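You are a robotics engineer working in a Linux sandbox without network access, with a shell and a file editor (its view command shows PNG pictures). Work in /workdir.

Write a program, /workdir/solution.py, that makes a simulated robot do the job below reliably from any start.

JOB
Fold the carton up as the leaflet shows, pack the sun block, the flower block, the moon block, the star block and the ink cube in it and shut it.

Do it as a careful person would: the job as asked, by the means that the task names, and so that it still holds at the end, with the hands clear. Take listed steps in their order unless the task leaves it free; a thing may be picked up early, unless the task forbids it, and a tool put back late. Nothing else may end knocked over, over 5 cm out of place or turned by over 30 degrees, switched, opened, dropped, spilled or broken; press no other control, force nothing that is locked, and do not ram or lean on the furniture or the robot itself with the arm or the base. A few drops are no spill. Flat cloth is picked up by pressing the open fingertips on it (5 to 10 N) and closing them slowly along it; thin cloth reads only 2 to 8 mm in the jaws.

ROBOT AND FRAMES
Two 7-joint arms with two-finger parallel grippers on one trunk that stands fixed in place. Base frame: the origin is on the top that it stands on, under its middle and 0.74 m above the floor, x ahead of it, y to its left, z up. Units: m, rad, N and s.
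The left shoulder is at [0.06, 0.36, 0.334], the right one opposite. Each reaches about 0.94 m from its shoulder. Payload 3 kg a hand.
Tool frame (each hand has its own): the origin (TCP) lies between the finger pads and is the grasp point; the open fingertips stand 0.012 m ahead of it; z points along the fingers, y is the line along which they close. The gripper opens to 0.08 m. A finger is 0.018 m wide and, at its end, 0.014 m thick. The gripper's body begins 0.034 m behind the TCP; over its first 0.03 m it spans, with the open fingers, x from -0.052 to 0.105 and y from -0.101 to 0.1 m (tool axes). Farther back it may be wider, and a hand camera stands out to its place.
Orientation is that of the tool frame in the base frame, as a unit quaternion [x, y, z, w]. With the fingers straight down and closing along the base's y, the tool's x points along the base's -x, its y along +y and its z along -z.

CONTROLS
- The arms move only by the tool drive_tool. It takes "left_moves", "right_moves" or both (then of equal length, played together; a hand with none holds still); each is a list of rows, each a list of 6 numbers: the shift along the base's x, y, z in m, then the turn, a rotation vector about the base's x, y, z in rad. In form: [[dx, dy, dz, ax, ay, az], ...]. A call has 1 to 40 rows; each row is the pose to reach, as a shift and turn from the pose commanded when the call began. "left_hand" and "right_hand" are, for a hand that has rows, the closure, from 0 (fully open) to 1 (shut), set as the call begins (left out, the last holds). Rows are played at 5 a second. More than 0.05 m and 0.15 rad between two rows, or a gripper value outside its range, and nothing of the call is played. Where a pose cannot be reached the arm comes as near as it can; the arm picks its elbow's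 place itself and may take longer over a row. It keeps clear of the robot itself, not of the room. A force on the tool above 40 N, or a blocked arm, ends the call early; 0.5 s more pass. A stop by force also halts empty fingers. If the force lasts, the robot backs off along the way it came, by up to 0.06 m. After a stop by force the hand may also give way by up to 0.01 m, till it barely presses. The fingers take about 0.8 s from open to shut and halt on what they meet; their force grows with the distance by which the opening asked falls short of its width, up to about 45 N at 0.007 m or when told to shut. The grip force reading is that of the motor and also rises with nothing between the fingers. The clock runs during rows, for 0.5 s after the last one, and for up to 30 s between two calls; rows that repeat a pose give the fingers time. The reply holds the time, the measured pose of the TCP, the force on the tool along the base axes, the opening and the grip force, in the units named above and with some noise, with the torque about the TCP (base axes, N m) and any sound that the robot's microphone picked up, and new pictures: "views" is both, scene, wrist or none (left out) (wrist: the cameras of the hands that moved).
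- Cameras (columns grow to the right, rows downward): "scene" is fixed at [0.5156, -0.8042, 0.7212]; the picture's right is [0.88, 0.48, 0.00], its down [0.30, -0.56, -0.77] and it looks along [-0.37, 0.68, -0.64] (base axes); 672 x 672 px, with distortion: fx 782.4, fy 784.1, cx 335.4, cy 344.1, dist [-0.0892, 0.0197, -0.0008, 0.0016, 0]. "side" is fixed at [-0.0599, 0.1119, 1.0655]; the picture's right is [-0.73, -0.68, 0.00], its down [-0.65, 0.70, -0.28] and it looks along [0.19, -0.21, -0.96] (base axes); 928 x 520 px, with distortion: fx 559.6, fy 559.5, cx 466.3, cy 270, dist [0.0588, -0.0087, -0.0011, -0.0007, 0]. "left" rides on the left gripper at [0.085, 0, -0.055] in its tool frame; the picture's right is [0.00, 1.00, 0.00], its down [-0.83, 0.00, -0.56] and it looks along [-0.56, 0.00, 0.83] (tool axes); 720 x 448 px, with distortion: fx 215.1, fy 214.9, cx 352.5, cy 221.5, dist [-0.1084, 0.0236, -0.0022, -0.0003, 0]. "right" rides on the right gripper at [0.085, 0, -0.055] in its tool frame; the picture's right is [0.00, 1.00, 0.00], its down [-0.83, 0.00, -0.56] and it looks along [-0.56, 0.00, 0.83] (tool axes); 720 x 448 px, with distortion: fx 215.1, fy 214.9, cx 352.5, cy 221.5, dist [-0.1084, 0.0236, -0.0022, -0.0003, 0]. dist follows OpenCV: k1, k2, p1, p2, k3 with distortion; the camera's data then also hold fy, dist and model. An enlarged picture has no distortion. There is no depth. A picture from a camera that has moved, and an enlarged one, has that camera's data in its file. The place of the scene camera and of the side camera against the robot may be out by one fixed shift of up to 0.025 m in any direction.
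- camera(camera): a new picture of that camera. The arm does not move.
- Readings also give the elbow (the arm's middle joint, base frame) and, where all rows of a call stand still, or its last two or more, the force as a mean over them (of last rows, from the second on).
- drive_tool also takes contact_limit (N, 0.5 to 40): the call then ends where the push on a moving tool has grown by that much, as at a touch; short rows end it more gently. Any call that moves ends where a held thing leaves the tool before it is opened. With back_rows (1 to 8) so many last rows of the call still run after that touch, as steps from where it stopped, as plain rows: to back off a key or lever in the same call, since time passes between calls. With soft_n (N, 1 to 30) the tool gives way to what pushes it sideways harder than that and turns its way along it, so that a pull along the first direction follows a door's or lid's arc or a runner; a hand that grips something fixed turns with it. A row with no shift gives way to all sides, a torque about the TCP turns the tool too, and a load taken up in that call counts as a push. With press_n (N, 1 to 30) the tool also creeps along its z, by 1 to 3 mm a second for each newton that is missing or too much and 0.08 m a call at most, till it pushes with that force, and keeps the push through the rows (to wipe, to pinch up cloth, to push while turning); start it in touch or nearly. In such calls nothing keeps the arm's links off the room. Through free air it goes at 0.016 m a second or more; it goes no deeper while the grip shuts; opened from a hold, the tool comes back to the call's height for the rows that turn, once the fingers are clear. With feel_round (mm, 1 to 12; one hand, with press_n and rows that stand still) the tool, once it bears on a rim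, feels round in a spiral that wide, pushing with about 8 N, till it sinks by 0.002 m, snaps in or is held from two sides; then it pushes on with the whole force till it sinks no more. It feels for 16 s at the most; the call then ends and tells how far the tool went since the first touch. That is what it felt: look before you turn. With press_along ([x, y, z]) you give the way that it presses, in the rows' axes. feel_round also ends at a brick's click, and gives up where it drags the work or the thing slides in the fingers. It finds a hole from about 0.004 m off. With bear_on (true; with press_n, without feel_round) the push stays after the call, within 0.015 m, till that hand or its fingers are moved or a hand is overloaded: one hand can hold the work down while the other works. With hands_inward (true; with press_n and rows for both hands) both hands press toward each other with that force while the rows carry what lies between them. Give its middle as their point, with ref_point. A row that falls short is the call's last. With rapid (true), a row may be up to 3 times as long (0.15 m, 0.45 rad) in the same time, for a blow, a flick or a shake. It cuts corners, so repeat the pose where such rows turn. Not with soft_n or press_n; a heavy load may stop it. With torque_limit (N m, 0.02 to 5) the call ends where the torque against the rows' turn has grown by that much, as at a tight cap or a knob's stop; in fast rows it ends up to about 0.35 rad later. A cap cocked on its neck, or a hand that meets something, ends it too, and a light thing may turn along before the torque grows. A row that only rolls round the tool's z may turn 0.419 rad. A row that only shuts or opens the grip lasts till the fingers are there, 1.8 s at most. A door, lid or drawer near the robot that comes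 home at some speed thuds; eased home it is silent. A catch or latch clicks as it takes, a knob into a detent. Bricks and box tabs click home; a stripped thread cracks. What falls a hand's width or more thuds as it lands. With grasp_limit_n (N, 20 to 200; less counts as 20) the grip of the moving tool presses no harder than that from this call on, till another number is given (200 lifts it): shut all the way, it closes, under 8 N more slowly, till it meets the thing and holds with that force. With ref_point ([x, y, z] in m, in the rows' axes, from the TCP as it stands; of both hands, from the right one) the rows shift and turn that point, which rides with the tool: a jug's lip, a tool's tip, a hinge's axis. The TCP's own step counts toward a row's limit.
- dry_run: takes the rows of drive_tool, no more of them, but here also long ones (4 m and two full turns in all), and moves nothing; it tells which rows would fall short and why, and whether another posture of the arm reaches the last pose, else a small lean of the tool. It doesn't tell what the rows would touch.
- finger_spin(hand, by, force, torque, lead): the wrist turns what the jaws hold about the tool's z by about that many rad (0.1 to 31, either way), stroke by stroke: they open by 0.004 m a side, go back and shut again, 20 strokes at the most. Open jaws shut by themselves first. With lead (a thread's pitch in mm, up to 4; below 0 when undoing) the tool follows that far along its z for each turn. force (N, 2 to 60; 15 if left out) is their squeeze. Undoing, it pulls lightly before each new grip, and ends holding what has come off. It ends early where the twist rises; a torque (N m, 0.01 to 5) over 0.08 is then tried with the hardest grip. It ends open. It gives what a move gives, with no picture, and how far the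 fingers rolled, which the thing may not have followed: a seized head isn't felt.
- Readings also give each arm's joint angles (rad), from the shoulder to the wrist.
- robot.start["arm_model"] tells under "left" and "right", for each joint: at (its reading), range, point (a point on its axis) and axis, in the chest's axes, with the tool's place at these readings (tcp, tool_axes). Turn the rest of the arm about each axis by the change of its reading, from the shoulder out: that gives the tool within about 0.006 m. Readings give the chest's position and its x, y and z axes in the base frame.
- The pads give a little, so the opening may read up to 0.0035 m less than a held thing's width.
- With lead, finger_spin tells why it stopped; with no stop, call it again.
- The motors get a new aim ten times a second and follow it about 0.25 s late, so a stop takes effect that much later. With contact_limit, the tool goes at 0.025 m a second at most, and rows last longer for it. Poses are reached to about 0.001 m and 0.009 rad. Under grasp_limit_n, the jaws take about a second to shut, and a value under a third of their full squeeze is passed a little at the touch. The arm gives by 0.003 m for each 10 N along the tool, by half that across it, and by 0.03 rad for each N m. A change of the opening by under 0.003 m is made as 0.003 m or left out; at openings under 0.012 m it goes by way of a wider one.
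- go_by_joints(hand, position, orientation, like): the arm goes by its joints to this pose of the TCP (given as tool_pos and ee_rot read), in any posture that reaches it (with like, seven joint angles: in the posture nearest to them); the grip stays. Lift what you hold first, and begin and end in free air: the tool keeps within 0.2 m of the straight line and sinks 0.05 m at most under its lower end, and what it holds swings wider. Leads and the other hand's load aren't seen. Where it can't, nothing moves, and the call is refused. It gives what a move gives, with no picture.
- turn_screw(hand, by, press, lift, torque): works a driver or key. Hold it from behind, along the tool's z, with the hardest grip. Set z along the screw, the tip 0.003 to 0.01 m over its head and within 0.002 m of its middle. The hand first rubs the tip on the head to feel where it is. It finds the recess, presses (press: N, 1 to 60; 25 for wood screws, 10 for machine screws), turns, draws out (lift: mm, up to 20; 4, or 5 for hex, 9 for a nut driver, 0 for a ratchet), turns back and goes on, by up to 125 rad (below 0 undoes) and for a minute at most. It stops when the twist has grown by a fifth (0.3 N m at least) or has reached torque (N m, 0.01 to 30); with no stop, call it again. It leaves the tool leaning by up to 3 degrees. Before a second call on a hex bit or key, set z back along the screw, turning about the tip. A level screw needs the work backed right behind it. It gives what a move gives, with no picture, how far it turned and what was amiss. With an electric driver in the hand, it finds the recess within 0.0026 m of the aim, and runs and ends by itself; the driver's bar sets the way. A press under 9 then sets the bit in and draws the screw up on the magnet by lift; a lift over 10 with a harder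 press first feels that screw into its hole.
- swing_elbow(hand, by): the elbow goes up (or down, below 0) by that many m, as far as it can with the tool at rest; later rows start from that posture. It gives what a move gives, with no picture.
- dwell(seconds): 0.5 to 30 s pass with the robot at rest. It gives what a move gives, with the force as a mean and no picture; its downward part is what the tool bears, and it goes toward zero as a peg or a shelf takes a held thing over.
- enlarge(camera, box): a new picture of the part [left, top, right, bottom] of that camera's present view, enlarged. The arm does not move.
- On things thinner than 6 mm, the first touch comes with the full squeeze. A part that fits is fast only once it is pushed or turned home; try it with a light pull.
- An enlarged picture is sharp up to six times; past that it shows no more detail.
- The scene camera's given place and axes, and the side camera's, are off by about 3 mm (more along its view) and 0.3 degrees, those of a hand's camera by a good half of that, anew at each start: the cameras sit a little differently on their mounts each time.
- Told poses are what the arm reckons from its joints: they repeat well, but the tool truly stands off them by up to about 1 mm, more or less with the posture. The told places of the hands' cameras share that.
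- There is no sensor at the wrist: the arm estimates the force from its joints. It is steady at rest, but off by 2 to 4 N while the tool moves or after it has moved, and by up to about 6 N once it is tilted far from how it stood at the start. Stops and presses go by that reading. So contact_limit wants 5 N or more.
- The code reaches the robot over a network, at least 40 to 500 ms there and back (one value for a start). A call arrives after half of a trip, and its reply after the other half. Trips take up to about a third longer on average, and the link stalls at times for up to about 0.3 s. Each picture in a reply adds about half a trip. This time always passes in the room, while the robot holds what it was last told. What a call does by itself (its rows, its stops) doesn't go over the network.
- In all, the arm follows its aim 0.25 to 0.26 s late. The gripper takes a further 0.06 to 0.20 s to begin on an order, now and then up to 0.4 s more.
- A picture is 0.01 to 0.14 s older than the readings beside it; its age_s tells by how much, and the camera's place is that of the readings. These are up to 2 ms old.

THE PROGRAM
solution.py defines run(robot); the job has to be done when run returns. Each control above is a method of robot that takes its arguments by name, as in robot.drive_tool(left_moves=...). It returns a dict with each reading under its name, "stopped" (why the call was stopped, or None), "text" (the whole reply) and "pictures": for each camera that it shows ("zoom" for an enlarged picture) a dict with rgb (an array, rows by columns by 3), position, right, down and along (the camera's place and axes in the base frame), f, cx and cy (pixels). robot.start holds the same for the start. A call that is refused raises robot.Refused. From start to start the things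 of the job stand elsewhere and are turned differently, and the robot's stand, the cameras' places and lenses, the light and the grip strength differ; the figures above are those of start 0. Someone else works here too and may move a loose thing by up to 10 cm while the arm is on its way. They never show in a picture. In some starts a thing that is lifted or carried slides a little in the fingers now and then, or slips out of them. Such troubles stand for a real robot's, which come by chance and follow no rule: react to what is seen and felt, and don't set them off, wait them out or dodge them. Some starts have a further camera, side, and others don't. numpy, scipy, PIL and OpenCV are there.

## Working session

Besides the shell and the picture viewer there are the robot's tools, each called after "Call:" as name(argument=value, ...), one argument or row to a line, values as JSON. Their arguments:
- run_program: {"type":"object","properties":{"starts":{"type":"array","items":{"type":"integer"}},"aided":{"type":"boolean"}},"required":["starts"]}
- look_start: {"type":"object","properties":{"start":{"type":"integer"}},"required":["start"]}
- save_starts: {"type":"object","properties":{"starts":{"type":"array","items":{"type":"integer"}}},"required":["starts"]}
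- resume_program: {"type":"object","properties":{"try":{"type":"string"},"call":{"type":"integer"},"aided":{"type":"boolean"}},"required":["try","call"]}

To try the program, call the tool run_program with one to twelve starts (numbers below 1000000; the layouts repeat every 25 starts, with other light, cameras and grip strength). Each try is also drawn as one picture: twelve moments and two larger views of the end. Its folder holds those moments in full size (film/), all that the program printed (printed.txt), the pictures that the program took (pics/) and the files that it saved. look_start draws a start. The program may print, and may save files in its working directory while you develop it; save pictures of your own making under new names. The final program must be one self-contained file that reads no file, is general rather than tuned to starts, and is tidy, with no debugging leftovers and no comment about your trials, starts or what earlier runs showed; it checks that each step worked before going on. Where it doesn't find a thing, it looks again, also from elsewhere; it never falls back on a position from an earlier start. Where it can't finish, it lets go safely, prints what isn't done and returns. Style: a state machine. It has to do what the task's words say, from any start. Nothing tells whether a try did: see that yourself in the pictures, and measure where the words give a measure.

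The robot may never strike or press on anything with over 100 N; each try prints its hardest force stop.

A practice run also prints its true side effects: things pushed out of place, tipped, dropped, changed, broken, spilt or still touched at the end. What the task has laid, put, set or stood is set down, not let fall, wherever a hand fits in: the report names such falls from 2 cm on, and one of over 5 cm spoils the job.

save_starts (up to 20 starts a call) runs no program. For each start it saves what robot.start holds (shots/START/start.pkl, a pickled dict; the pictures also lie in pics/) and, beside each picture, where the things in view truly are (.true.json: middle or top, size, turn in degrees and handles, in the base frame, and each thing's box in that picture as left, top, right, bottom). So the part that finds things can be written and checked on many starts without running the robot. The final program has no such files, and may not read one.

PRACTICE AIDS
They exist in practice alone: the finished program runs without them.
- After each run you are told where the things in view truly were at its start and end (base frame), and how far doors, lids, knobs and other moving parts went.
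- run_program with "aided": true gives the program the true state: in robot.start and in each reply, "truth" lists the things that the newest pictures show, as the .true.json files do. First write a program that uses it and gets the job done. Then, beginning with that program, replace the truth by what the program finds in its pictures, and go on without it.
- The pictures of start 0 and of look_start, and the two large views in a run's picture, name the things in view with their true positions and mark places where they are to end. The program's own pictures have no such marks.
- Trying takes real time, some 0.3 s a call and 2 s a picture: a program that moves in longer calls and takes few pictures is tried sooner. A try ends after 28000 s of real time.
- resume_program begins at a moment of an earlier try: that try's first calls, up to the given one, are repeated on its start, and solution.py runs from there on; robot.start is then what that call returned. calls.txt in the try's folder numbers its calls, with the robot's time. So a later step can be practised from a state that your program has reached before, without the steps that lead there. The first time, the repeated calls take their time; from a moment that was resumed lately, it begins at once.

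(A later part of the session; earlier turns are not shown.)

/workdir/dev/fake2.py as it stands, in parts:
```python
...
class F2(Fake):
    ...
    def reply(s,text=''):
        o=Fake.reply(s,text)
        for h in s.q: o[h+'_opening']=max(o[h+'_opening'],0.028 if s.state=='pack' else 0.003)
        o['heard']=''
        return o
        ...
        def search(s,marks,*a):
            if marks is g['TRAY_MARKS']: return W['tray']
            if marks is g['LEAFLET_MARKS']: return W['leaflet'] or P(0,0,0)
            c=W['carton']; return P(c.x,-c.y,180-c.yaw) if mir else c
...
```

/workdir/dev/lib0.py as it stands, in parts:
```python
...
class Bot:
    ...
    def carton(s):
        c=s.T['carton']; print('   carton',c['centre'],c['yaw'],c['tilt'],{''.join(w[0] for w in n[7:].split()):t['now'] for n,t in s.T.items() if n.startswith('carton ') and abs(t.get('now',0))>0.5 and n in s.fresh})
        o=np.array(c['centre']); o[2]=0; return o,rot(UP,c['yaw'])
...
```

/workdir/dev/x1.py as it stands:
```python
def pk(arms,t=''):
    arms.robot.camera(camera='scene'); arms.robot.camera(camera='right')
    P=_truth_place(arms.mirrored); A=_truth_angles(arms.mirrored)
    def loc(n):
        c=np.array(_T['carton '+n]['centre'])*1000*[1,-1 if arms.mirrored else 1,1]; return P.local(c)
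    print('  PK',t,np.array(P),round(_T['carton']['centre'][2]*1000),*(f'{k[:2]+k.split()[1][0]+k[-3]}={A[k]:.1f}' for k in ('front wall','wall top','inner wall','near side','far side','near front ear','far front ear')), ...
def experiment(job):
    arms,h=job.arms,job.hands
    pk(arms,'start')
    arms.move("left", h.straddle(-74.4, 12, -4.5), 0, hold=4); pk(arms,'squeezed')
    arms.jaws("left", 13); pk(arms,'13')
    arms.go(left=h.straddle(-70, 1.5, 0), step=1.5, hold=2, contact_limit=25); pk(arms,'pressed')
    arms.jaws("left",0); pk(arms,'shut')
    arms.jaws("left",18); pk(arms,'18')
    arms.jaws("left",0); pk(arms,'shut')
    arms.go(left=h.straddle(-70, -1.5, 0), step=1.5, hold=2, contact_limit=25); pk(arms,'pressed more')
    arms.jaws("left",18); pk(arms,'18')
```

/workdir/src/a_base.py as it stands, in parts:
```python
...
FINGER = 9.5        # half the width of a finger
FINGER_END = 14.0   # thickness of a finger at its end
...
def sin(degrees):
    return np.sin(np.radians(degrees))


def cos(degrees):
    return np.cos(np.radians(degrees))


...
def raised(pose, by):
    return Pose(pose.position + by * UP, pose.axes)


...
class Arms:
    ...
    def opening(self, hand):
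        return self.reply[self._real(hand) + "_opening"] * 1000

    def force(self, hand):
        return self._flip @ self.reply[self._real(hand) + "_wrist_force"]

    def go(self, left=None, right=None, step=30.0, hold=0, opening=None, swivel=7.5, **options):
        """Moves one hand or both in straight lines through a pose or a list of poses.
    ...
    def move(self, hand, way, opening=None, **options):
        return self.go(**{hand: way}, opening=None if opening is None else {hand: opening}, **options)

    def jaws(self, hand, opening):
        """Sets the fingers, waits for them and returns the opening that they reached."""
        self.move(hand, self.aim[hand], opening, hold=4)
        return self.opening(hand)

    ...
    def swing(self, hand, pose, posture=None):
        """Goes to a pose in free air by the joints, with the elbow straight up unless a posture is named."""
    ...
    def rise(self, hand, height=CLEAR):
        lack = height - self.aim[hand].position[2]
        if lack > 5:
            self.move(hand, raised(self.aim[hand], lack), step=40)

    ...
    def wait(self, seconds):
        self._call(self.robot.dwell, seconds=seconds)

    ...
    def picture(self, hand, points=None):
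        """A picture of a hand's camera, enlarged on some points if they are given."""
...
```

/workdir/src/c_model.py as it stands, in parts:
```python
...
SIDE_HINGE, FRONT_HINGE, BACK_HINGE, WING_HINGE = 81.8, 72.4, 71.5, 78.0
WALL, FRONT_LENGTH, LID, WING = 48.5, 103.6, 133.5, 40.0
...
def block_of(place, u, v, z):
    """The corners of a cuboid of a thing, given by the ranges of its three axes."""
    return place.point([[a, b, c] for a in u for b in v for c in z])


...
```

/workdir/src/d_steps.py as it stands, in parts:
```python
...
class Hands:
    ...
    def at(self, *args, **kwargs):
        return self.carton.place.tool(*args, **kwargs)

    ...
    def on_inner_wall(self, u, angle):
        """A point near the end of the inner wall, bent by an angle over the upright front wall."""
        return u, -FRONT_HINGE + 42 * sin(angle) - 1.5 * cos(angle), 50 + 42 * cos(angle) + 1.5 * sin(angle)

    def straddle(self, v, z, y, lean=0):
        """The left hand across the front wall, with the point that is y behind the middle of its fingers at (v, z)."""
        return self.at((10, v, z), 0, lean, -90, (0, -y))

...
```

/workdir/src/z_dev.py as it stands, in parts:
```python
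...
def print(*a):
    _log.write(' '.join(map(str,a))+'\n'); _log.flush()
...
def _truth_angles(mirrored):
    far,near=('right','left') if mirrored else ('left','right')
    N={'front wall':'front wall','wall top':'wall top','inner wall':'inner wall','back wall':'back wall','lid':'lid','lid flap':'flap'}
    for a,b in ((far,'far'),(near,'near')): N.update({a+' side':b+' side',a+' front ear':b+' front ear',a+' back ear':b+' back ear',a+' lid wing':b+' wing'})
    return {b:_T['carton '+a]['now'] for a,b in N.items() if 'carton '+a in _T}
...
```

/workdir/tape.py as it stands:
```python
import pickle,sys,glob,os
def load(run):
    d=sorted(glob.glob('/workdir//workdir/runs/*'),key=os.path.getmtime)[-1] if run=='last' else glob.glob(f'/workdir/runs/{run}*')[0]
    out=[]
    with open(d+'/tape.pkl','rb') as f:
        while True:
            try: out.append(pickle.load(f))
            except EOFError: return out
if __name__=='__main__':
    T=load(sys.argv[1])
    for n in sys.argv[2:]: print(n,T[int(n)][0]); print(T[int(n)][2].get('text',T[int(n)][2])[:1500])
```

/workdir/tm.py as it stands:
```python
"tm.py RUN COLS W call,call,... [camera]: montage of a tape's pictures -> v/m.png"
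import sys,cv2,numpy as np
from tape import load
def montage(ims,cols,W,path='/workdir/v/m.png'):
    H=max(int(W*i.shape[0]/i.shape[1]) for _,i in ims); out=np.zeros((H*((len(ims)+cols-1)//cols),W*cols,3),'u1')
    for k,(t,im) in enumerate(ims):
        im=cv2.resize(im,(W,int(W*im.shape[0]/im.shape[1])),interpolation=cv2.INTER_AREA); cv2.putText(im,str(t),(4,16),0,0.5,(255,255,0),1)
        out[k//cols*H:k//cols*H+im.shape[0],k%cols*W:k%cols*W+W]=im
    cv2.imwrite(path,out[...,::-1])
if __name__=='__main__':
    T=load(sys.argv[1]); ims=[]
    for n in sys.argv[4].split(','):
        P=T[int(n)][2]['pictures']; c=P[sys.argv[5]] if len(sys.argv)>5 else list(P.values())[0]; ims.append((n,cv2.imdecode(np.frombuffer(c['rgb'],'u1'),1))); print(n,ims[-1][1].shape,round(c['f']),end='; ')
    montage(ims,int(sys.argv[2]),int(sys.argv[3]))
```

Call:
resume_program(
  try="089_start324",
  call=168,
  aided=true,
)

```text
start 324: the program ran to its end; ended at 472 s after 26 calls; force stops 0; side effects: order tray was pushed out of place; gift box front is still touched; gift box inner is still touched; gift box roll is still touched; picture: runs/090_start324/film.png
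truly, at the start (base frame, m): carton middle [0.169, 0.13, 0.002], turned 15.0 degrees; sun block middle [0.24, -0.138, 0.014], turned 96.0 degrees; carton inside top [0.169, 0.132, 0.003], turned 15.0 degrees; flower block middle [0.179, -0.144, 0.014], turned 96.0 degrees; moon block middle [0.058, -0.155, 0.014], turned 96.0 degrees; star block middle [-0.003, -0.161, 0.014], turned 96.0 degrees; ink cube middle [0.119, -0.15, 0.014], turned 96.0 degrees; desk fan vanes middle [0.65, -0.733, 0.325], turned to 0.0 degrees (shut 0.0, open 180.0); carton right front ear middle [0.297, 0.064, 0.002], turned to -0.0 degrees (shut 90.0, open 0.0); carton right side middle [0.272, 0.158, 0.002], turned to 0.0 degrees (shut 90.0, open 0.0); desk fan speed dial middle [0.65, -0.705, 0.107], turned to 0.0 degrees (shut 0.0, open 120.0)
truly, at the end (base frame, m): carton middle [0.263, 0.111, 0.002], turned 0.0 degrees; sun block middle [0.314, -0.212, 0.014], turned 90.0 degrees; carton inside top [0.263, 0.113, 0.003], turned 0.0 degrees; flower block middle [0.253, -0.212, 0.014], turned 90.0 degrees; moon block middle [0.131, -0.211, 0.014], turned 90.0 degrees; star block middle [0.07, -0.211, 0.014], turned 90.0 degrees; ink cube middle [0.192, -0.212, 0.014], turned 90.0 degrees; carton front wall middle [0.263, 0.039, 0.026], turned to 89.5 degrees (shut 90.0, open 0.0); carton inner wall middle [0.263, 0.05, 0.031], turned to 112.2 degrees (shut 90.0, open 0.0); carton wall top middle [0.263, 0.042, 0.053], turned to 56.0 degrees (shut 90.0, open 0.0); carton left front ear middle [0.21, 0.043, 0.027], turned to 89.6 degrees (shut 90.0, open 0.0); carton right front ear middle [0.316, 0.042, 0.027], turned to 89.6 degrees (shut 90.0, open 0.0); carton left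 side middle [0.181, 0.111, 0.026], turned to 87.7 degrees (shut 90.0, open 0.0); carton right back ear middle [0.319, 0.182, 0.027], turned to 83.0 degrees (shut 90.0, open 0.0); carton right side middle [0.346, 0.111, 0.026], turned to 87.7 degrees (shut 90.0, open 0.0); carton right lid wing middle [0.359, 0.301, 0.002], turned to -0.0 degrees (shut 90.0, open 0.0)
truly, parts that move: desk fan vanes turns from 0 (shut) to 180 (open) degrees: 0 at the start, 0 to 0 on the way, 0 at the end; carton right front ear turns from 90 (shut) to 0 (open) degrees: -0 at the start, -2 to 142.3 on the way, 89.6 at the end; carton right side turns from 90 (shut) to 0 (open) degrees: 0 at the start, -0.1 to 136 on the way, 87.7 at the end; desk fan speed dial turns from 0 (shut) to 120 (open) degrees: 0 at the start, 0 to 0 on the way, 0 at the end; carton inner wall turns from 90 (shut) to 0 (open) degrees: 0 at the start, 0 to 120.8 on the way, 112.2 at the end; carton wall top turns from 90 (shut) to 0 (open) degrees: -0 at the start, -0.3 to 63 on the way, 56 at the end; carton front wall turns from 90 (shut) to 0 (open) degrees: -0 at the start, -0 to 90.6 on the way, 89.5 at the end; carton left front ear turns from 90 (shut) to 0 (open) degrees: -0 at the start, -1.1 to 150.4 on the way, 89.6 at the end
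```

```bash
cd /workdir; sed -n '/=== live/,$p' runs/090_start324/log.txt | grep -v 'camer$' | cut -c1-200; grep 'parts that move' -r runs/085_start228/printed.txt | head -1; python3 - <<'E'
from tape import load
T=load('090_start324')
for e in T[169:175]:
    for t in e[2].get('truth') or []:
        if 'inner' in t['name'] or 'top' in t['name']: print(t)
    break
E
```

```text
=== live from here
#168 drive r=252,55,25 F=-1,-3,2 op=29
  PK start [ 262. -114.  180.] 2 frwa=88.7 watt=51.0 inwa=103.3 nesi=86.6 fasi=86.6 nefe=89.5 fafe=89.5 iw [  0. -56.  33.] hand [  9.8 -59.1  24.7]
#171 drive r=252,45,25 F=-1,-1,-0 op=9
  PK squeezed [ 262. -113.  180.] 4 frwa=90.5 watt=58.7 inwa=120.6 nesi=87.8 fasi=87.8 nefe=90.0 fafe=90.0 iw [  0. -65.  31.] hand [  9.6 -68.1  25.2]
#174 drive r=252,45,25 F=-1,-1,-0 op=14
  PK 13 [ 262. -111.  180.] 2 frwa=90.3 watt=52.4 inwa=119.8 nesi=87.6 fasi=87.6 nefe=89.8 fafe=89.8 iw [  0. -63.  31.] hand [  9.6 -66.1  25.2]
#177 drive r=253,45,21 F=-4,-6,18 op=15
  PK pressed [ 262. -111.  180.] 2 frwa=90.3 watt=56.8 inwa=115.8 nesi=87.8 fasi=87.8 nefe=89.8 fafe=89.8 iw [  0. -63.  30.] hand [  9.4 -65.9  20.9]
#180 drive r=253,47,20 F=-2,-2,15 op=9
  PK shut [ 263. -116.  181.] 3 frwa=90.4 watt=63.0 inwa=116.7 nesi=88.1 fasi=88.1 nefe=89.8 fafe=89.8 iw [ -0.2 -66.   29. ] hand [  8.6 -69.   20.4]
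#183 drive r=253,47,21 F=0,-3,2 op=18
  PK 18 [ 263. -111.  180.] 2 frwa=89.5 watt=56.6 inwa=111.4 nesi=87.6 fasi=87.6 nefe=89.6 fafe=89.6 iw [  0. -61.  31.] hand [ 10.  -63.7  21.3]
#186 drive r=253,47,21 F=0,-2,2 op=9
  PK shut [ 263. -115.  180.] 2 frwa=90.5 watt=59.8 inwa=119.6 nesi=88.0 fasi=88.0 nefe=90.0 fafe=90.0 iw [  0. -65.  30.] hand [  9.9 -68.1  20.9]
#189 drive r=253,47,21 F=-0,-4,24 op=9
  PK pressed more [ 263. -115.  180.] 2 frwa=90.5 watt=60.4 inwa=119.1 nesi=88.0 fasi=88.0 nefe=90.0 fafe=90.0 iw [  0. -65.  30.] hand [  9.9 -68.1  20.8]
#192 drive r=253,47,21 F=-1,-1,1 op=18
  PK 18 [ 263. -111.  180.] 2 frwa=89.5 watt=56.0 inwa=112.2 nesi=87.7 fasi=87.7 nefe=89.6 fafe=89.6 iw [  0. -61.  31.] hand [  9.9 -64.2  21.3]
{'name': 'carton inner wall', 'centre': [0.262, 0.058, 0.033], 'handles': [[0.262, 0.065, 0.019]], 'moves': 'turns', 'axis': [-1.0, 0.0, 0.0], 'pivot': [0.262, 0.047, 0.055], 'now': 103.3, 'shut_open': [90.0, 0.0]}
{'name': 'carton wall top', 'centre': [0.262, 0.044, 0.053], 'moves': 'turns', 'axis': [-1.0, 0.0, 0.0], 'pivot': [0.262, 0.042, 0.051], 'now': 51.0, 'shut_open': [90.0, 0.0]}
```

```bash
cd /workdir; cat > dev/m3.py <<'E'
import glob,re,os
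for r in sorted(glob.glob('/workdir/runs/08[359]_*')):
    L=open(r+'/log.txt').read().split('\n')
    if 'STATE fold_front' not in L: continue
    i=L.index('STATE fold_front'); j=[k for k in range(i,len(L)) if 'op=9' in L[k][-28:] and k>i+20][0]
    s=''
    for k in range(j,j+12):
        m=re.search(r'[lr]=-?\d+,-?\d+,(-?\d+) F=\S+,(-?\d+) op=(\d+)',L[k])
        if m: s+=f' {m[3]}:{m[1]}/{m[2]}'+'*'*L[k].count('click')
        if m and m[3] in('49','50','51'): break
    print(os.path.basename(r),s)
E
python3 dev/m3.py; python3 - <<'E'
import json,glob
for t in json.load(open('/workdir/shots/124/pics/000_side.true.json'))['things']:
    if 'carton' in t['name'] and any(w in t['name'] for w in ('inner','top','front wall')) or t['name']=='carton': print(t)
E
```

```text
083_start200  9:25/3 50:27/3
083_start202  9:24/-2 50:26/-1
083_start204  9:26/6 50:27/0
083_start205  9:25/0 50:27/-1
083_start206  9:26/3 50:27/1
083_start209  9:25/1 50:27/2
083_start210  9:26/5 50:27/0
083_start211  9:25/-1 50:27/-1
083_start212  9:26/3 50:27/-1
083_start213  9:25/-1 50:28/-1
083_start218  9:25/6 50:27/0
083_start223  9:27/5 50:27/1
085_start204  9:26/3 13:26/0 13:19/11** 50:27/-0
085_start218  9:24/-1 13:25/-1 13:19/11** 50:27/0
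085_start228  9:26/5 13:25/0 13:19/11** 50:27/-1
085_start232  9:26/4 13:26/-0 13:19/10** 50:27/-0
085_start239  9:26/3 13:25/0 13:19/11** 50:27/0
085_start240  9:26/4 13:25/-1 13:19/11** 50:27/-1
085_start241  9:25/1 13:25/1 13:20/13 28:24/-0 9:25/1 13:25/1 13:19/12** 50:26/0
{'name': 'carton', 'centre': [0.169, 0.13, 0.002], 'size': [0.163, 0.143, 0.003], 'yaw': 15.0, 'tilt': 0, 'foot_top_z': [0.0, 0.003], 'box': [413, 312, 519, 351]}Traceback (most recent call last):
  File "/workdir/dev/m3.py", line 5, in <module>
    i=L.index('STATE fold_front'); j=[k for k in range(i,len(L)) if 'op=9' in L[k][-28:] and k>i+20][0]
                                     ~~~~~~~~~~~~~~~~~~~~~~~~~~~~~~~~~~~~~~~~~~~~~~~~~~~~~~~~~~~~~~~^^^
IndexError: list index out of range
```

```bash
cd /workdir; sed -i "s/j=\[k for k in range(i,len(L)) if 'op=9' in L\[k\]\[-28:\] and k>i+20\]\[0\]/j=[k for k in range(i,len(L)) if re.search(r'op=(8|9|10)\\\\b',L[k]) and k>i+20][0]/; s/08\[359\]/08[59]/" dev/m3.py; python3 dev/m3.py; grep -o 'carton \(wall top\|inner wall\)[^;]*' runs/085_start228/printed.txt | head -3; cat runs/089_start274/printed.txt | head -5
```

```text
085_start204  9:26/3 13:26/0 13:19/11** 50:27/-0
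085_start218  9:24/-1 13:25/-1 13:19/11** 50:27/0
085_start228  9:26/5 13:25/0 13:19/11** 50:27/-1
085_start232  9:26/4 13:26/-0 13:19/10** 50:27/-0
085_start239  9:26/3 13:25/0 13:19/11** 50:27/0
085_start240  9:26/4 13:25/-1 13:19/11** 50:27/-1
085_start241  10:25/1 13:25/0 13:20/14 28:24/0 9:25/1 13:25/1 13:20/13 28:24/-0 9:25/1 13:25/1 13:19/12** 50:26/0
085_start242  10:26/1 13:25/-0 13:19/11** 50:27/2
085_start244  9:24/3 13:23/1 13:18/13** 50:25/-0
085_start245  9:25/6 13:24/1 13:18/14** 50:26/-2
085_start246  9:25/-1 13:25/0 13:19/13** 50:26/1
085_start247  9:24/1 13:24/1 13:19/11** 50:27/-1
089_start251  9:25/0 13:25/0 13:18/11** 50:27/0
089_start254  9:27/8 13:27/1 13:20/14 28:24/0 9:25/0 14:26/1 14:20/16 28:24/0 9:26/1 13:26/1 12:20/17 28:24/-1
089_start257  9:25/-1 13:25/-1 13:19/11** 50:28/-2
089_start264  9:26/4 13:26/0 13:19/13** 50:27/-0
089_start271  9:26/3 13:25/-1 13:19/10** 50:27/-2
089_start274  9:26/6 13:25/1 13:18/12** 50:27/3
089_start301  9:26/3 13:25/-0 13:18/11** 50:27/-1
089_start324  9:25/-1 14:25/-0 14:21/17 28:24/-1 9:25/-0 14:25/-0 14:21/17 27:24/-2 9:25/-1 14:25/-1 14:21/17 26:25/-1
089_start326  9:27/6 15:27/0 15:20/14 28:24/0 9:25/-0 13:25/0 14:19/12** 50:27/1
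089_start349  9:25/-0 14:26/1 14:20/15 28:25/1 9:25/1 12:25/1 12:21/18 27:25/1 9:25/1 12:26/0 12:21/18 28:25/2
```

```bash
cd /workdir; python3 - <<'E'
s=open('dev/x1.py').read()
s=s[:s.index('def experiment')]+'''def experiment(job):
    arms,h=job.arms,job.hands
    arms.move("left", h.straddle(-74.4, 12, -4.5), 0, hold=4)
    arms.jaws("left", 13)
    arms.go(left=h.straddle(-70, 1.5, 0), step=1.5, hold=2, contact_limit=25); pk(arms,'pressed')
    for w in (11,10,9,8,7,6,5):
        arms.jaws("left",w); print(arms.reply['right_opening'],arms.reply['right_grasp_force']); pk(arms,w)
        if arms.clicks>=2: break
        arms.jaws("left",15)
'''
open('dev/x1.py','w').write(s)
E
./mx 089_start324 168 dev/x1.py
```

```text
ok
```

Call:
resume_program(
  try="089_start324",
  call=168,
  aided=true,
)

```text
start 324: the program ran to its end; ended at 487 s after 34 calls; force stops 0; side effects: order tray was pushed out of place; gift box front is still touched; gift box inner is still touched; picture: runs/091_start324/film.png
truly, at the start (base frame, m): carton middle [0.169, 0.13, 0.002], turned 15.0 degrees; sun block middle [0.24, -0.138, 0.014], turned 96.0 degrees; carton inside top [0.169, 0.132, 0.003], turned 15.0 degrees; flower block middle [0.179, -0.144, 0.014], turned 96.0 degrees; moon block middle [0.058, -0.155, 0.014], turned 96.0 degrees; star block middle [-0.003, -0.161, 0.014], turned 96.0 degrees; ink cube middle [0.119, -0.15, 0.014], turned 96.0 degrees; desk fan vanes middle [0.65, -0.733, 0.325], turned to 0.0 degrees (shut 0.0, open 180.0); carton right front ear middle [0.297, 0.064, 0.002], turned to -0.0 degrees (shut 90.0, open 0.0); carton right side middle [0.272, 0.158, 0.002], turned to 0.0 degrees (shut 90.0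, open 0.0); desk fan speed dial middle [0.65, -0.705, 0.107], turned to 0.0 degrees (shut 0.0, open 120.0)
truly, at the end (base frame, m): carton middle [0.262, 0.111, 0.002], turned 0.0 degrees; sun block middle [0.314, -0.212, 0.014], turned 90.0 degrees; carton inside top [0.262, 0.113, 0.003], turned 0.0 degrees; flower block middle [0.253, -0.212, 0.014], turned 90.0 degrees; moon block middle [0.131, -0.211, 0.014], turned 90.0 degrees; star block middle [0.07, -0.211, 0.014], turned 90.0 degrees; ink cube middle [0.192, -0.212, 0.014], turned 90.0 degrees; carton front wall middle [0.262, 0.04, 0.026], turned to 89.9 degrees (shut 90.0, open 0.0); carton inner wall middle [0.262, 0.049, 0.031], turned to 116.5 degrees (shut 90.0, open 0.0); carton wall top middle [0.262, 0.043, 0.053], turned to 54.5 degrees (shut 90.0, open 0.0); carton left front ear middle [0.209, 0.043, 0.027], turned to 89.6 degrees (shut 90.0, open 0.0); carton left side middle [0.18, 0.111, 0.026], turned to 87.7 degrees (shut 90.0, open 0.0); carton right back ear middle [0.318, 0.183, 0.027], turned to 82.9 degrees (shut 90.0, open 0.0); carton right side middle [0.345, 0.111, 0.026], turned to 87.7 degrees (shut 90.0, open 0.0); carton right lid wing middle [0.358, 0.302, 0.002], turned to -0.0 degrees (shut 90.0, open 0.0); carton left back ear middle [0.207, 0.18, 0.027], turned to 89.0 degrees (shut 90.0, open 0.0)
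truly, parts that move: desk fan vanes turns from 0 (shut) to 180 (open) degrees: 0 at the start, 0 to 0 on the way, 0 at the end; carton right front ear turns from 90 (shut) to 0 (open) degrees: -0 at the start, -0 to -0 on the way, -0 at the end; carton right side turns from 90 (shut) to 0 (open) degrees: 0 at the start, 0 to 87.9 on the way, 87.7 at the end; desk fan speed dial turns from 0 (shut) to 120 (open) degrees: 0 at the start, 0 to 0 on the way, 0 at the end; carton inner wall turns from 90 (shut) to 0 (open) degrees: 103.3 at the start, 103.3 to 120.9 on the way, 116.5 at the end; carton front wall turns from 90 (shut) to 0 (open) degrees: 88.8 at the start, 88.8 to 90.6 on the way, 89.9 at the end; carton wall top turns from 90 (shut) to 0 (open) degrees: 51 at the start, 51 to 59.6 on the way, 54.5 at the end; carton left front ear turns from 90 (shut) to 0 (open) degrees: 89.5 at the start, 89.5 to 90 on the way, 89.6 at the end
```

```bash
cd /workdir; sed -n '/=== live/,$p' runs/091_start324/log.txt | grep -v 'camer$' | cut -c1-200
```

```text
=== live from here
#168 drive r=252,55,25 F=-1,-3,2 op=29
#169 drive r=252,45,25 F=-0,-0,-1 op=9
#170 drive r=252,45,25 F=-0,-1,0 op=14
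#171 drive r=252,45,21 F=-4,-6,18 op=14
  PK pressed [ 262. -111.  180.] 2 frwa=90.3 watt=56.6 inwa=116.0 nesi=87.8 fasi=87.8 nefe=89.8 fafe=89.5 iw [  0. -63.  30.] hand [  9.5 -65.8  21.1]
#174 drive r=253,47,20 F=-2,-4,16 op=12
0.0125 3.7
  PK 11 [ 263. -114.  180.] 2 frwa=90.1 watt=59.6 inwa=115.8 nesi=87.9 fasi=87.9 nefe=89.7 fafe=89.5 iw [  1. -64.  30.] hand [ 10.1 -67.4  20.4]
#177 drive r=253,47,21 F=-3,-2,0 op=15
#178 drive r=253,46,21 F=-3,-3,2 op=10 STOP stopped in row 4 (right hand): the held thing left the tool; the commanded pose is now the measured one
#179 drive r=253,46,20 F=-2,-4,16 op=10
0.0099 4.5
  PK 10 [ 262. -114.  180.] 2 frwa=90.5 watt=59.5 inwa=118.8 nesi=87.9 fasi=87.9 nefe=90.0 fafe=89.5 iw [  0. -65.  30.] hand [  9.1 -67.7  20.4]
#182 drive r=253,46,21 F=-0,-0,-0 op=15
#183 drive r=253,46,21 F=-0,-2,-2 op=9
0.0088 26.9
  PK 9 [ 262. -114.  180.] 2 frwa=90.5 watt=58.7 inwa=120.7 nesi=87.8 fasi=87.8 nefe=90.0 fafe=89.5 iw [  0. -65.  30.] hand [  8.8 -68.1  21.1]
#186 drive r=253,46,21 F=-1,-2,-1 op=16
#187 drive r=253,46,21 F=-1,-2,-2 op=9
0.009 10.9
  PK 8 [ 262. -114.  180.] 2 frwa=90.5 watt=59.3 inwa=120.1 nesi=87.8 fasi=87.9 nefe=90.0 fafe=89.5 iw [  0. -65.  30.] hand [  8.8 -68.   21.2]
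#190 drive r=253,46,21 F=-1,-2,-2 op=16
#191 drive r=253,46,21 F=-2,-4,-0 op=9
0.009 10.7
  PK 7 [ 262. -114.  180.] 2 frwa=90.5 watt=59.4 inwa=120.0 nesi=87.9 fasi=87.9 nefe=90.0 fafe=89.5 iw [  0. -65.  30.] hand [  8.8 -68.3  20.8]
#194 drive r=253,46,21 F=-2,-1,-0 op=16
#195 drive r=253,46,21 F=-2,-2,-2 op=9
0.009 10.7
  PK 6 [ 262. -114.  180.] 2 frwa=90.5 watt=59.3 inwa=120.1 nesi=87.8 fasi=87.8 nefe=90.0 fafe=89.5 iw [  0. -65.  30.] hand [  8.8 -68.1  21.2]
#198 drive r=253,46,21 F=-2,-1,-2 op=16
#199 drive r=253,46,21 F=-2,-2,-2 op=9
0.009 17.2
  PK 5 [ 262. -114.  180.] 2 frwa=90.5 watt=59.0 inwa=120.4 nesi=87.9 fasi=87.9 nefe=90.0 fafe=89.5 iw [  0. -65.  30.] hand [  8.7 -68.2  21. ]
#202 drive r=253,46,21 F=-1,-1,-0 op=16
```

```bash
cd /workdir; python3 - <<'E'
s=open('dev/x1.py').read()
s=s[:s.index('def experiment')]+'''def experiment(job):
    arms,h=job.arms,job.hands
    arms.rise('right'); arms.swing('right',h.at((-30,190,150),270,35,90))
    arms.go(right=h.at((-30,130,70),270,35,90))
    def shot(t):
        pk(arms,t); arms.picture('right',block_of(h.carton.place,(-85,85),(-75,-55),(0,55)))
    arms.go(right=h.at((-30,110,60),90,-10,270)) if 0 else 0
    shot('start')
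    arms.move("left", h.straddle(-74.4, 12, -4.5), 0, hold=4); shot('squeezed')
    arms.jaws("left", 10); shot(10)
    arms.go(left=h.straddle(-70, 1.5, 0), step=1.5, hold=2, contact_limit=25); shot('pressed')
    arms.go(left=h.straddle(-70, -2.5, 0), step=1, hold=2); shot('pressed')
'''
s=s.replace("arms.rise('right'); arms.swing('right',h.at((-30,190,150),270,35,90))\n    arms.go(right=h.at((-30,130,70),270,35,90))","arms.rise('right'); arms.swing('right',h.at((-20,110,140),90,20,90))\n    arms.go(right=h.at((-20,110,45),90,20,90))").replace("    arms.go(right=h.at((-30,110,60),90,-10,270)) if 0 else 0\n","")
open('dev/x1.py','w').write(s)
E
./mx 089_start324 168 dev/x1.py
```

```text
ok
```

Call:
resume_program(
  try="089_start324",
  call=168,
  aided=true,
)

```text
start 324: the program ran to its end; ended at 467 s after 22 calls; force stops 0; side effects: order tray was pushed out of place; gift box front is still touched; gift box inner is still touched; gift box roll is still touched; picture: runs/092_start324/film.png
truly, at the start (base frame, m): carton middle [0.169, 0.13, 0.002], turned 15.0 degrees; sun block middle [0.24, -0.138, 0.014], turned 96.0 degrees; carton inside top [0.169, 0.132, 0.003], turned 15.0 degrees; flower block middle [0.179, -0.144, 0.014], turned 96.0 degrees; moon block middle [0.058, -0.155, 0.014], turned 96.0 degrees; star block middle [-0.003, -0.161, 0.014], turned 96.0 degrees; ink cube middle [0.119, -0.15, 0.014], turned 96.0 degrees; desk fan vanes middle [0.65, -0.733, 0.325], turned to 0.0 degrees (shut 0.0, open 180.0); carton right front ear middle [0.297, 0.064, 0.002], turned to -0.0 degrees (shut 90.0, open 0.0); carton right side middle [0.272, 0.158, 0.002], turned to 0.0 degrees (shut 90.0, open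 0.0); desk fan speed dial middle [0.65, -0.705, 0.107], turned to 0.0 degrees (shut 0.0, open 120.0)
truly, at the end (base frame, m): carton middle [0.262, 0.113, 0.002], turned 0.0 degrees; sun block middle [0.314, -0.212, 0.014], turned 90.0 degrees; carton inside top [0.262, 0.115, 0.003], turned 0.0 degrees; flower block middle [0.253, -0.212, 0.014], turned 90.0 degrees; moon block middle [0.131, -0.211, 0.014], turned 90.0 degrees; star block middle [0.07, -0.211, 0.014], turned 90.0 degrees; ink cube middle [0.192, -0.212, 0.014], turned 90.0 degrees; carton front wall middle [0.262, 0.042, 0.026], turned to 89.7 degrees (shut 90.0, open 0.0); carton inner wall middle [0.262, 0.049, 0.029], turned to 106.8 degrees (shut 90.0, open 0.0); carton wall top middle [0.262, 0.045, 0.052], turned to 69.9 degrees (shut 90.0, open 0.0); carton left front ear middle [0.209, 0.045, 0.027], turned to 89.6 degrees (shut 90.0, open 0.0); carton back wall middle [0.262, 0.21, 0.002], turned to -0.6 degrees (shut 90.0, open 0.0); carton right front ear middle [0.315, 0.045, 0.027], turned to 89.6 degrees (shut 90.0, open 0.0); carton right back ear middle [0.317, 0.185, 0.028], turned to 83.1 degrees (shut 90.0, open 0.0); carton lid middle [0.262, 0.301, 0.002], turned to 0.1 degrees (shut 90.0, open 0.0); carton left back ear middle [0.207, 0.182, 0.028], turned to 89.3 degrees (shut 90.0, open 0.0)
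truly, parts that move: desk fan vanes turns from 0 (shut) to 180 (open) degrees: 0 at the start, 0 to 0 on the way, 0 at the end; carton right front ear turns from 90 (shut) to 0 (open) degrees: -0 at the start, -0 to 90 on the way, 89.6 at the end; carton right side turns from 90 (shut) to 0 (open) degrees: 0 at the start, 0 to 86.6 on the way, 86.6 at the end; desk fan speed dial turns from 0 (shut) to 120 (open) degrees: 0 at the start, 0 to 0 on the way, 0 at the end; carton inner wall turns from 90 (shut) to 0 (open) degrees: 103.3 at the start, 103.3 to 121.3 on the way, 106.8 at the end; carton front wall turns from 90 (shut) to 0 (open) degrees: 88.8 at the start, 88.7 to 90.6 on the way, 89.7 at the end; carton wall top turns from 90 (shut) to 0 (open) degrees: 51 at the start, 50.4 to 69.9 on the way, 69.9 at the end; carton left front ear turns from 90 (shut) to 0 (open) degrees: 89.5 at the start, 89.5 to 90 on the way, 89.6 at the end
```

```bash
cd /workdir; sed -n '/=== live/,$p' runs/092_start324/log.txt | grep -v 'camer$' | cut -c1-200; python3 tm.py 092 2 700 $(grep enlar runs/092*/log.txt | tail -5 | cut -d' ' -f1 | tr -d '#' | paste -sd,)
```

```text
=== live from here
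#168 drive r=252,55,25 F=-1,-3,2 op=29
#169 drive l=387,208,140 F=-1,-1,-4 op=32
#170 go_by l=282,230,152 F=-1,-1,-2 op=32
#171 drive l=282,229,57 F=-0,-1,-2 op=32
  PK start [ 262. -114.  180.] 2 frwa=88.8 watt=50.4 inwa=103.9 nesi=86.6 fasi=86.6 nefe=89.5 fafe=89.5 iw [  0. -56.  33.] hand [  9.7 -59.5  24.2]
#174 enlar
#175 drive r=252,46,25 F=-1,-1,-1 op=9
  PK squeezed [ 262. -114.  180.] 3 frwa=90.6 watt=58.3 inwa=121.0 nesi=86.6 fasi=86.6 nefe=90.0 fafe=90.0 iw [  0. -66.  31.] hand [  9.5 -68.5  25. ]
#178 enlar
#179 drive r=252,46,25 F=-2,-1,-0 op=11
  PK 10 [ 262. -113.  180.] 2 frwa=90.5 watt=55.3 inwa=120.4 nesi=86.6 fasi=86.6 nefe=89.9 fafe=89.9 iw [  0. -64.  30.] hand [  9.5 -67.3  25. ]
#182 enlar
#183 drive r=252,46,21 F=0,-5,17 op=11
  PK pressed [ 262. -113.  180.] 2 frwa=90.4 watt=58.0 inwa=118.3 nesi=86.6 fasi=86.6 nefe=89.9 fafe=89.9 iw [  0. -64.  30.] hand [  9.5 -67.   20.8]
#186 enlar
#187 drive r=253,46,20 F=-2,-5,26 op=12
  PK pressed [ 262. -113.  180.] 2 frwa=89.7 watt=69.9 inwa=106.8 nesi=86.6 fasi=86.6 nefe=89.6 fafe=89.6 iw [  0. -64.  29.] hand [  8.8 -66.9  19.6]
#190 enlar
174 (450, 720, 3) 934; 178 (450, 720, 3) 923; 182 (450, 720, 3) 923; 186 (450, 720, 3) 923; 190 (450, 720, 3) 923; 
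```

View /workdir/v/m.png

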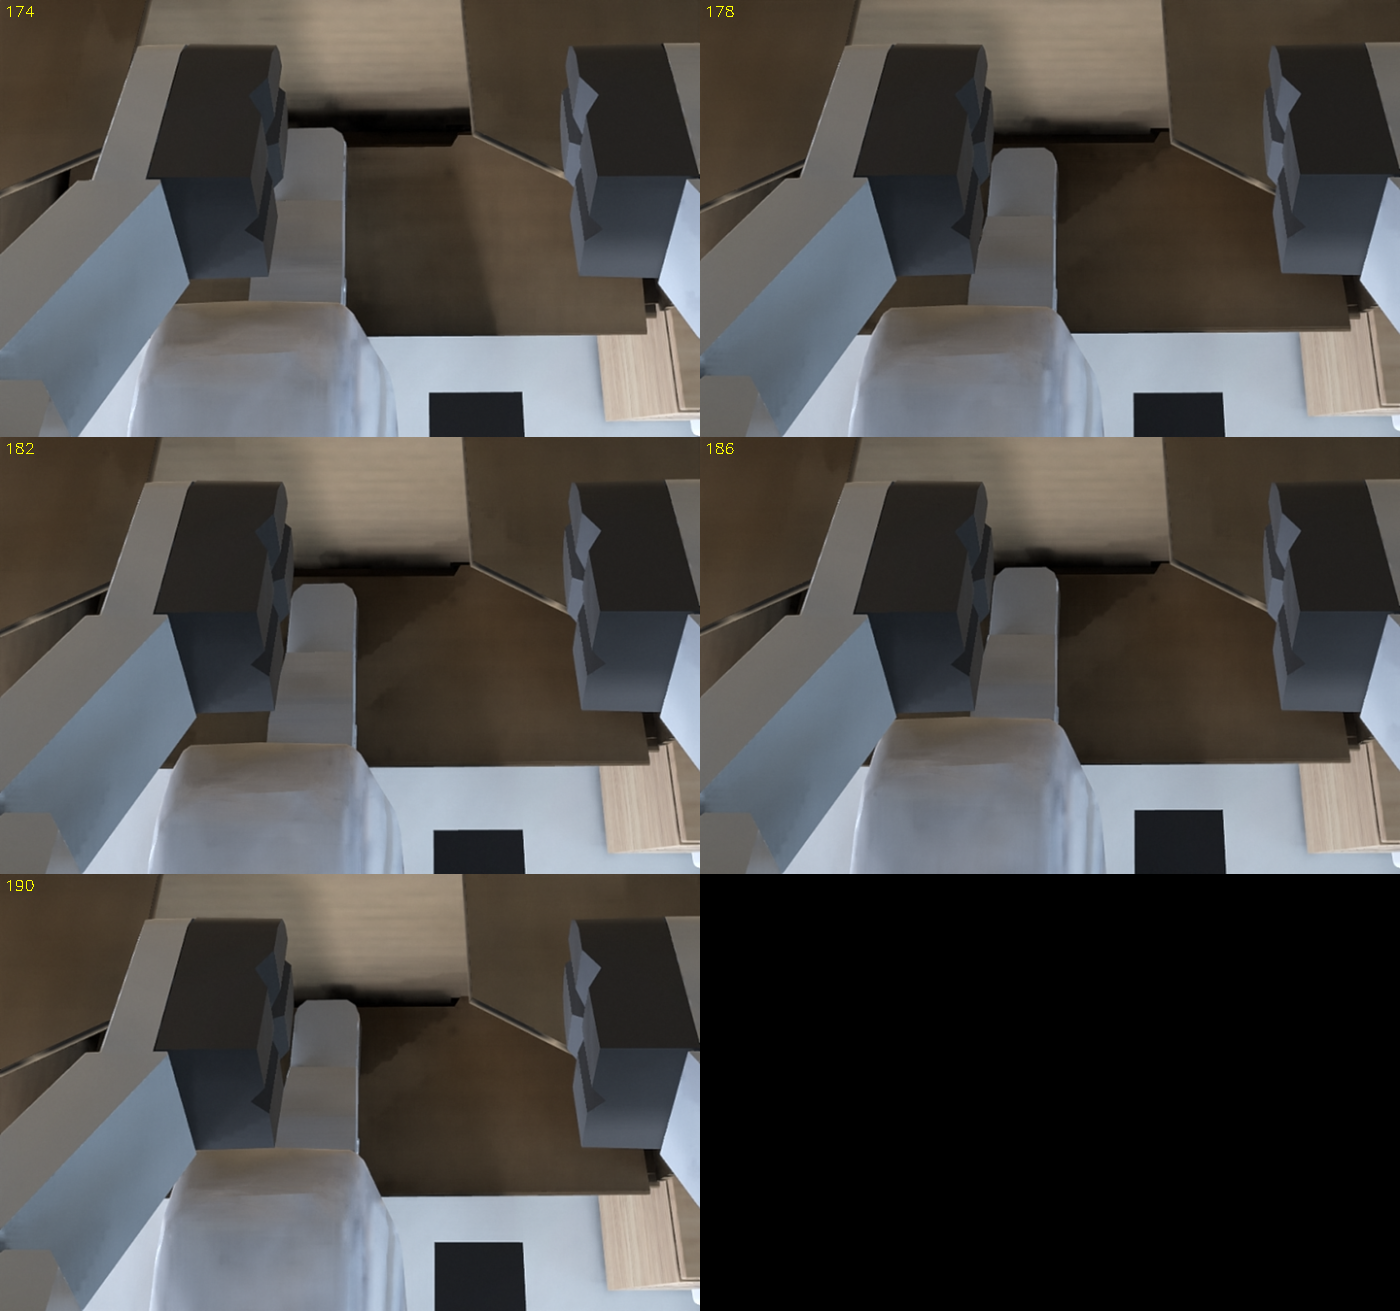

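```bash
cd /workdir; cat > dev/x1.py <<'E'
def pk(arms,t=''):
    for n in ('wall top','inner wall','front wall'): _T['carton '+n]['now']=np.nan
    for c in ('scene','right','left'):
        arms.robot.camera(camera=c); A=_truth_angles(arms.mirrored)
        if np.isfinite(A['wall top']+A['inner wall']+A['front wall']): break
    print('  PK',t,*(f'{A[k]:.0f}' for k in ('front wall','wall top','inner wall','near side','far side','near front ear','far front ear')),'F',arms.force('left'),'op',round(arms.opening('left')),arms.clicks)
def experiment(job):
    arms,self=job.arms,job.hands
    def under(angle, bite, lean):
        return self.at((-55, -FRONT_HINGE - FRONT_LENGTH * cos(angle) - 1.5 * sin(angle) + 12 * sin(lean) + bite,
                        1.5 + FRONT_LENGTH * sin(angle) - 12 * cos(lean)), -90, lean, -90, (-FINGER, 0))
    def creasing(angle):
        return self.at(self.on_inner_wall(-45, angle), -90, 3 + angle / 6, -90, (-FINGER, 0))
    def grip(z): return self.at((-SIDE_HINGE,44,z),90,25,90)
    arms.go(left=[creasing(angle) for angle in (5, 15, 30, 45)], step=5, hold=1); pk(arms,'c45')
    arms.go(left=[creasing(angle) for angle in (60, 75, 90)], step=5, hold=1); pk(arms,'c90')
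    arms.wait(5)
    arms.go(left=[creasing(angle) for angle in (70, 50, 30, 10)] + [under(angle, -3, 10) for angle in (80, 65, 50)], step=12)
    arms.go(left=raised(under(50, -20, 10), 30), right=grip(31.5)); pk(arms,'rest')
    gap=46; outside = gap / 2 + FINGER_END
    arms.swing("left", self.straddle(-125, 110, outside), "roll front")
    arms.move("left", self.straddle(-125, 85, outside, 6), gap)
    arms.go(left=[self.straddle(-108, 78, outside, 12), self.straddle(-85, 87, outside, 15)]
            + [self.straddle(*self.on_inner_wall(0, angle)[1:], outside, lean)
               for angle, lean in ((15, 18), (30, 22), (45, 28), (52, 34))], step=8); pk(arms,'r52')
    for v,z,lean in ((-85, 46, 36), (-74.5, 44, 36), (-74, 42, 24), (-74, 38, 12), (-74, 30, 12), (-74, 21, 12)):
        arms.go(left=self.straddle(v, z, -gap / 2, lean), step=4, swivel=4, hold=1); pk(arms,(v,z,lean))
    arms.move("right", raised(arms.aim["right"], 1.5), 32, hold=3)
    arms.go(right=[self.at((-SIDE_HINGE, 60, 66), 90, 25, 90), self.at((-125, 90, 90), 90, 15, 90)])
    for gap, z in ((36, 25), (28, 21), (22, 17), (28, 11)):
        arms.move("left", self.straddle(-74.4, z, -gap / 2), gap, step=5, hold=2); pk(arms,(gap,z))
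    arms.move("left", self.straddle(-74.4, 12, -4.5), 0, hold=4); pk(arms,'shut')
    arms.jaws("left", 13); pk(arms,13)
    arms.go(left=self.straddle(-70, 1.5, 0), step=1.5, hold=2, contact_limit=25); pk(arms,'palm')
E
./mx 089_start324 154 dev/x1.py
```

```text
ok
```

Call:
resume_program(
  try="089_start324",
  call=154,
  aided=true,
)

```text
start 324: the program ran to its end; ended at 463 s after 40 calls; force stops 0; side effects: order tray was pushed out of place; gift box front is still touched; gift box inner is still touched; gift box roll is still touched; picture: runs/093_start324/film.png
truly, at the start (base frame, m): carton middle [0.169, 0.13, 0.002], turned 15.0 degrees; sun block middle [0.24, -0.138, 0.014], turned 96.0 degrees; carton inside top [0.169, 0.132, 0.003], turned 15.0 degrees; flower block middle [0.179, -0.144, 0.014], turned 96.0 degrees; moon block middle [0.058, -0.155, 0.014], turned 96.0 degrees; star block middle [-0.003, -0.161, 0.014], turned 96.0 degrees; ink cube middle [0.119, -0.15, 0.014], turned 96.0 degrees; desk fan vanes middle [0.65, -0.733, 0.325], turned to 0.0 degrees (shut 0.0, open 180.0); carton right front ear middle [0.297, 0.064, 0.002], turned to -0.0 degrees (shut 90.0, open 0.0); carton right side middle [0.272, 0.158, 0.002], turned to 0.0 degrees (shut 90.0, open 0.0); desk fan speed dial middle [0.65, -0.705, 0.107], turned to 0.0 degrees (shut 0.0, open 120.0)
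truly, at the end (base frame, m): carton middle [0.263, 0.112, 0.002], turned 0.0 degrees; sun block middle [0.314, -0.212, 0.014], turned 90.0 degrees; carton inside top [0.263, 0.113, 0.003], turned 0.0 degrees; flower block middle [0.253, -0.212, 0.014], turned 90.0 degrees; moon block middle [0.131, -0.211, 0.014], turned 90.0 degrees; star block middle [0.07, -0.211, 0.014], turned 90.0 degrees; ink cube middle [0.192, -0.212, 0.014], turned 90.0 degrees; carton front wall middle [0.263, 0.04, 0.026], turned to 90.4 degrees (shut 90.0, open 0.0); carton inner wall middle [0.263, 0.049, 0.03], turned to 117.3 degrees (shut 90.0, open 0.0); carton wall top middle [0.263, 0.043, 0.053], turned to 55.2 degrees (shut 90.0, open 0.0); carton left front ear middle [0.209, 0.044, 0.027], turned to 90.0 degrees (shut 90.0, open 0.0); carton right front ear middle [0.316, 0.043, 0.027], turned to 90.0 degrees (shut 90.0, open 0.0); carton left side middle [0.18, 0.112, 0.026], turned to 87.8 degrees (shut 90.0, open 0.0); carton right back ear middle [0.318, 0.183, 0.027], turned to 83.2 degrees (shut 90.0, open 0.0); carton right side middle [0.345, 0.111, 0.026], turned to 87.8 degrees (shut 90.0, open 0.0); carton right lid wing middle [0.359, 0.301, 0.002], turned to -0.0 degrees (shut 90.0, open 0.0)
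truly, parts that move: desk fan vanes turns from 0 (shut) to 180 (open) degrees: 0 at the start, 0 to 0 on the way, 0 at the end; carton right front ear turns from 90 (shut) to 0 (open) degrees: -0 at the start, -2 to 142.3 on the way, 90 at the end; carton right side turns from 90 (shut) to 0 (open) degrees: 0 at the start, -0.1 to 136 on the way, 87.8 at the end; desk fan speed dial turns from 0 (shut) to 120 (open) degrees: 0 at the start, 0 to 0 on the way, 0 at the end; carton inner wall turns from 90 (shut) to 0 (open) degrees: 0 at the start, 0 to 121.8 on the way, 117.3 at the end; carton wall top turns from 90 (shut) to 0 (open) degrees: -0 at the start, -0.3 to 57.8 on the way, 55.2 at the end; carton front wall turns from 90 (shut) to 0 (open) degrees: -0 at the start, -0 to 90.6 on the way, 90.4 at the end; carton left front ear turns from 90 (shut) to 0 (open) degrees: -0 at the start, -1.1 to 150.4 on the way, 90 at the end
```

```bash
cd /workdir; sed -n '/=== live/,$p' runs/093_start324/log.txt | grep -v '^#' | cut -c1-200
```

```text
=== live from here
  PK c45 91 30 12 80 92 94 90 F [-0.8  4.9  2.4] op 0 0
  PK c90 91 51 61 80 92 95 90 F [-3.2  3.5  6.9] op 0 0
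  PK rest 49 28 34 80 90 90 87 F [-1.6  0.5 -1.6] op 0 0
  PK r52 70 39 46 80 90 90 88 F [-1.9  1.2  3. ] op 46 0
  PK (-85, 46, 36) 74 36 42 80 90 90 89 F [-1.3  2.2 -0.8] op 46 0
  PK (-74.5, 44, 36) 86 32 39 80 90 90 89 F [-0.7  2.8  1.7] op 46 0
  PK (-74, 42, 24) 87 40 46 80 90 90 89 F [-1.3  2.5 -0.2] op 46 0
  PK (-74, 38, 12) 90 42 58 82 90 95 90 F [0.8 1.8 2.1] op 46 0
  PK (-74, 30, 12) 90 49 63 84 90 94 90 F [-1.4  3.3  2.5] op 46 0
  PK (-74, 21, 12) 90 51 71 85 90 94 90 F [-1.7  1.3  3.1] op 46 0
  PK (36, 25) 88 50 88 86 86 89 89 F [-0.1  1.2  2. ] op 35 0
  PK (28, 21) 88 50 99 86 86 89 89 F [0.2 0.9 2.8] op 29 0
  PK (22, 17) 89 51 108 87 87 90 90 F [-1.   1.2  4.6] op 23 0
  PK (28, 11) 89 47 107 86 86 90 90 F [-0.3  1.6  3.2] op 28 0
  PK shut 91 58 122 88 88 90 90 F [-1.   1.2 -0.4] op 9 0
  PK 13 90 51 121 88 88 90 90 F [-1.2  1.3 -0.1] op 14 0
  PK palm 90 55 117 88 88 90 90 F [-3.7  5.8 17. ] op 14 0
```

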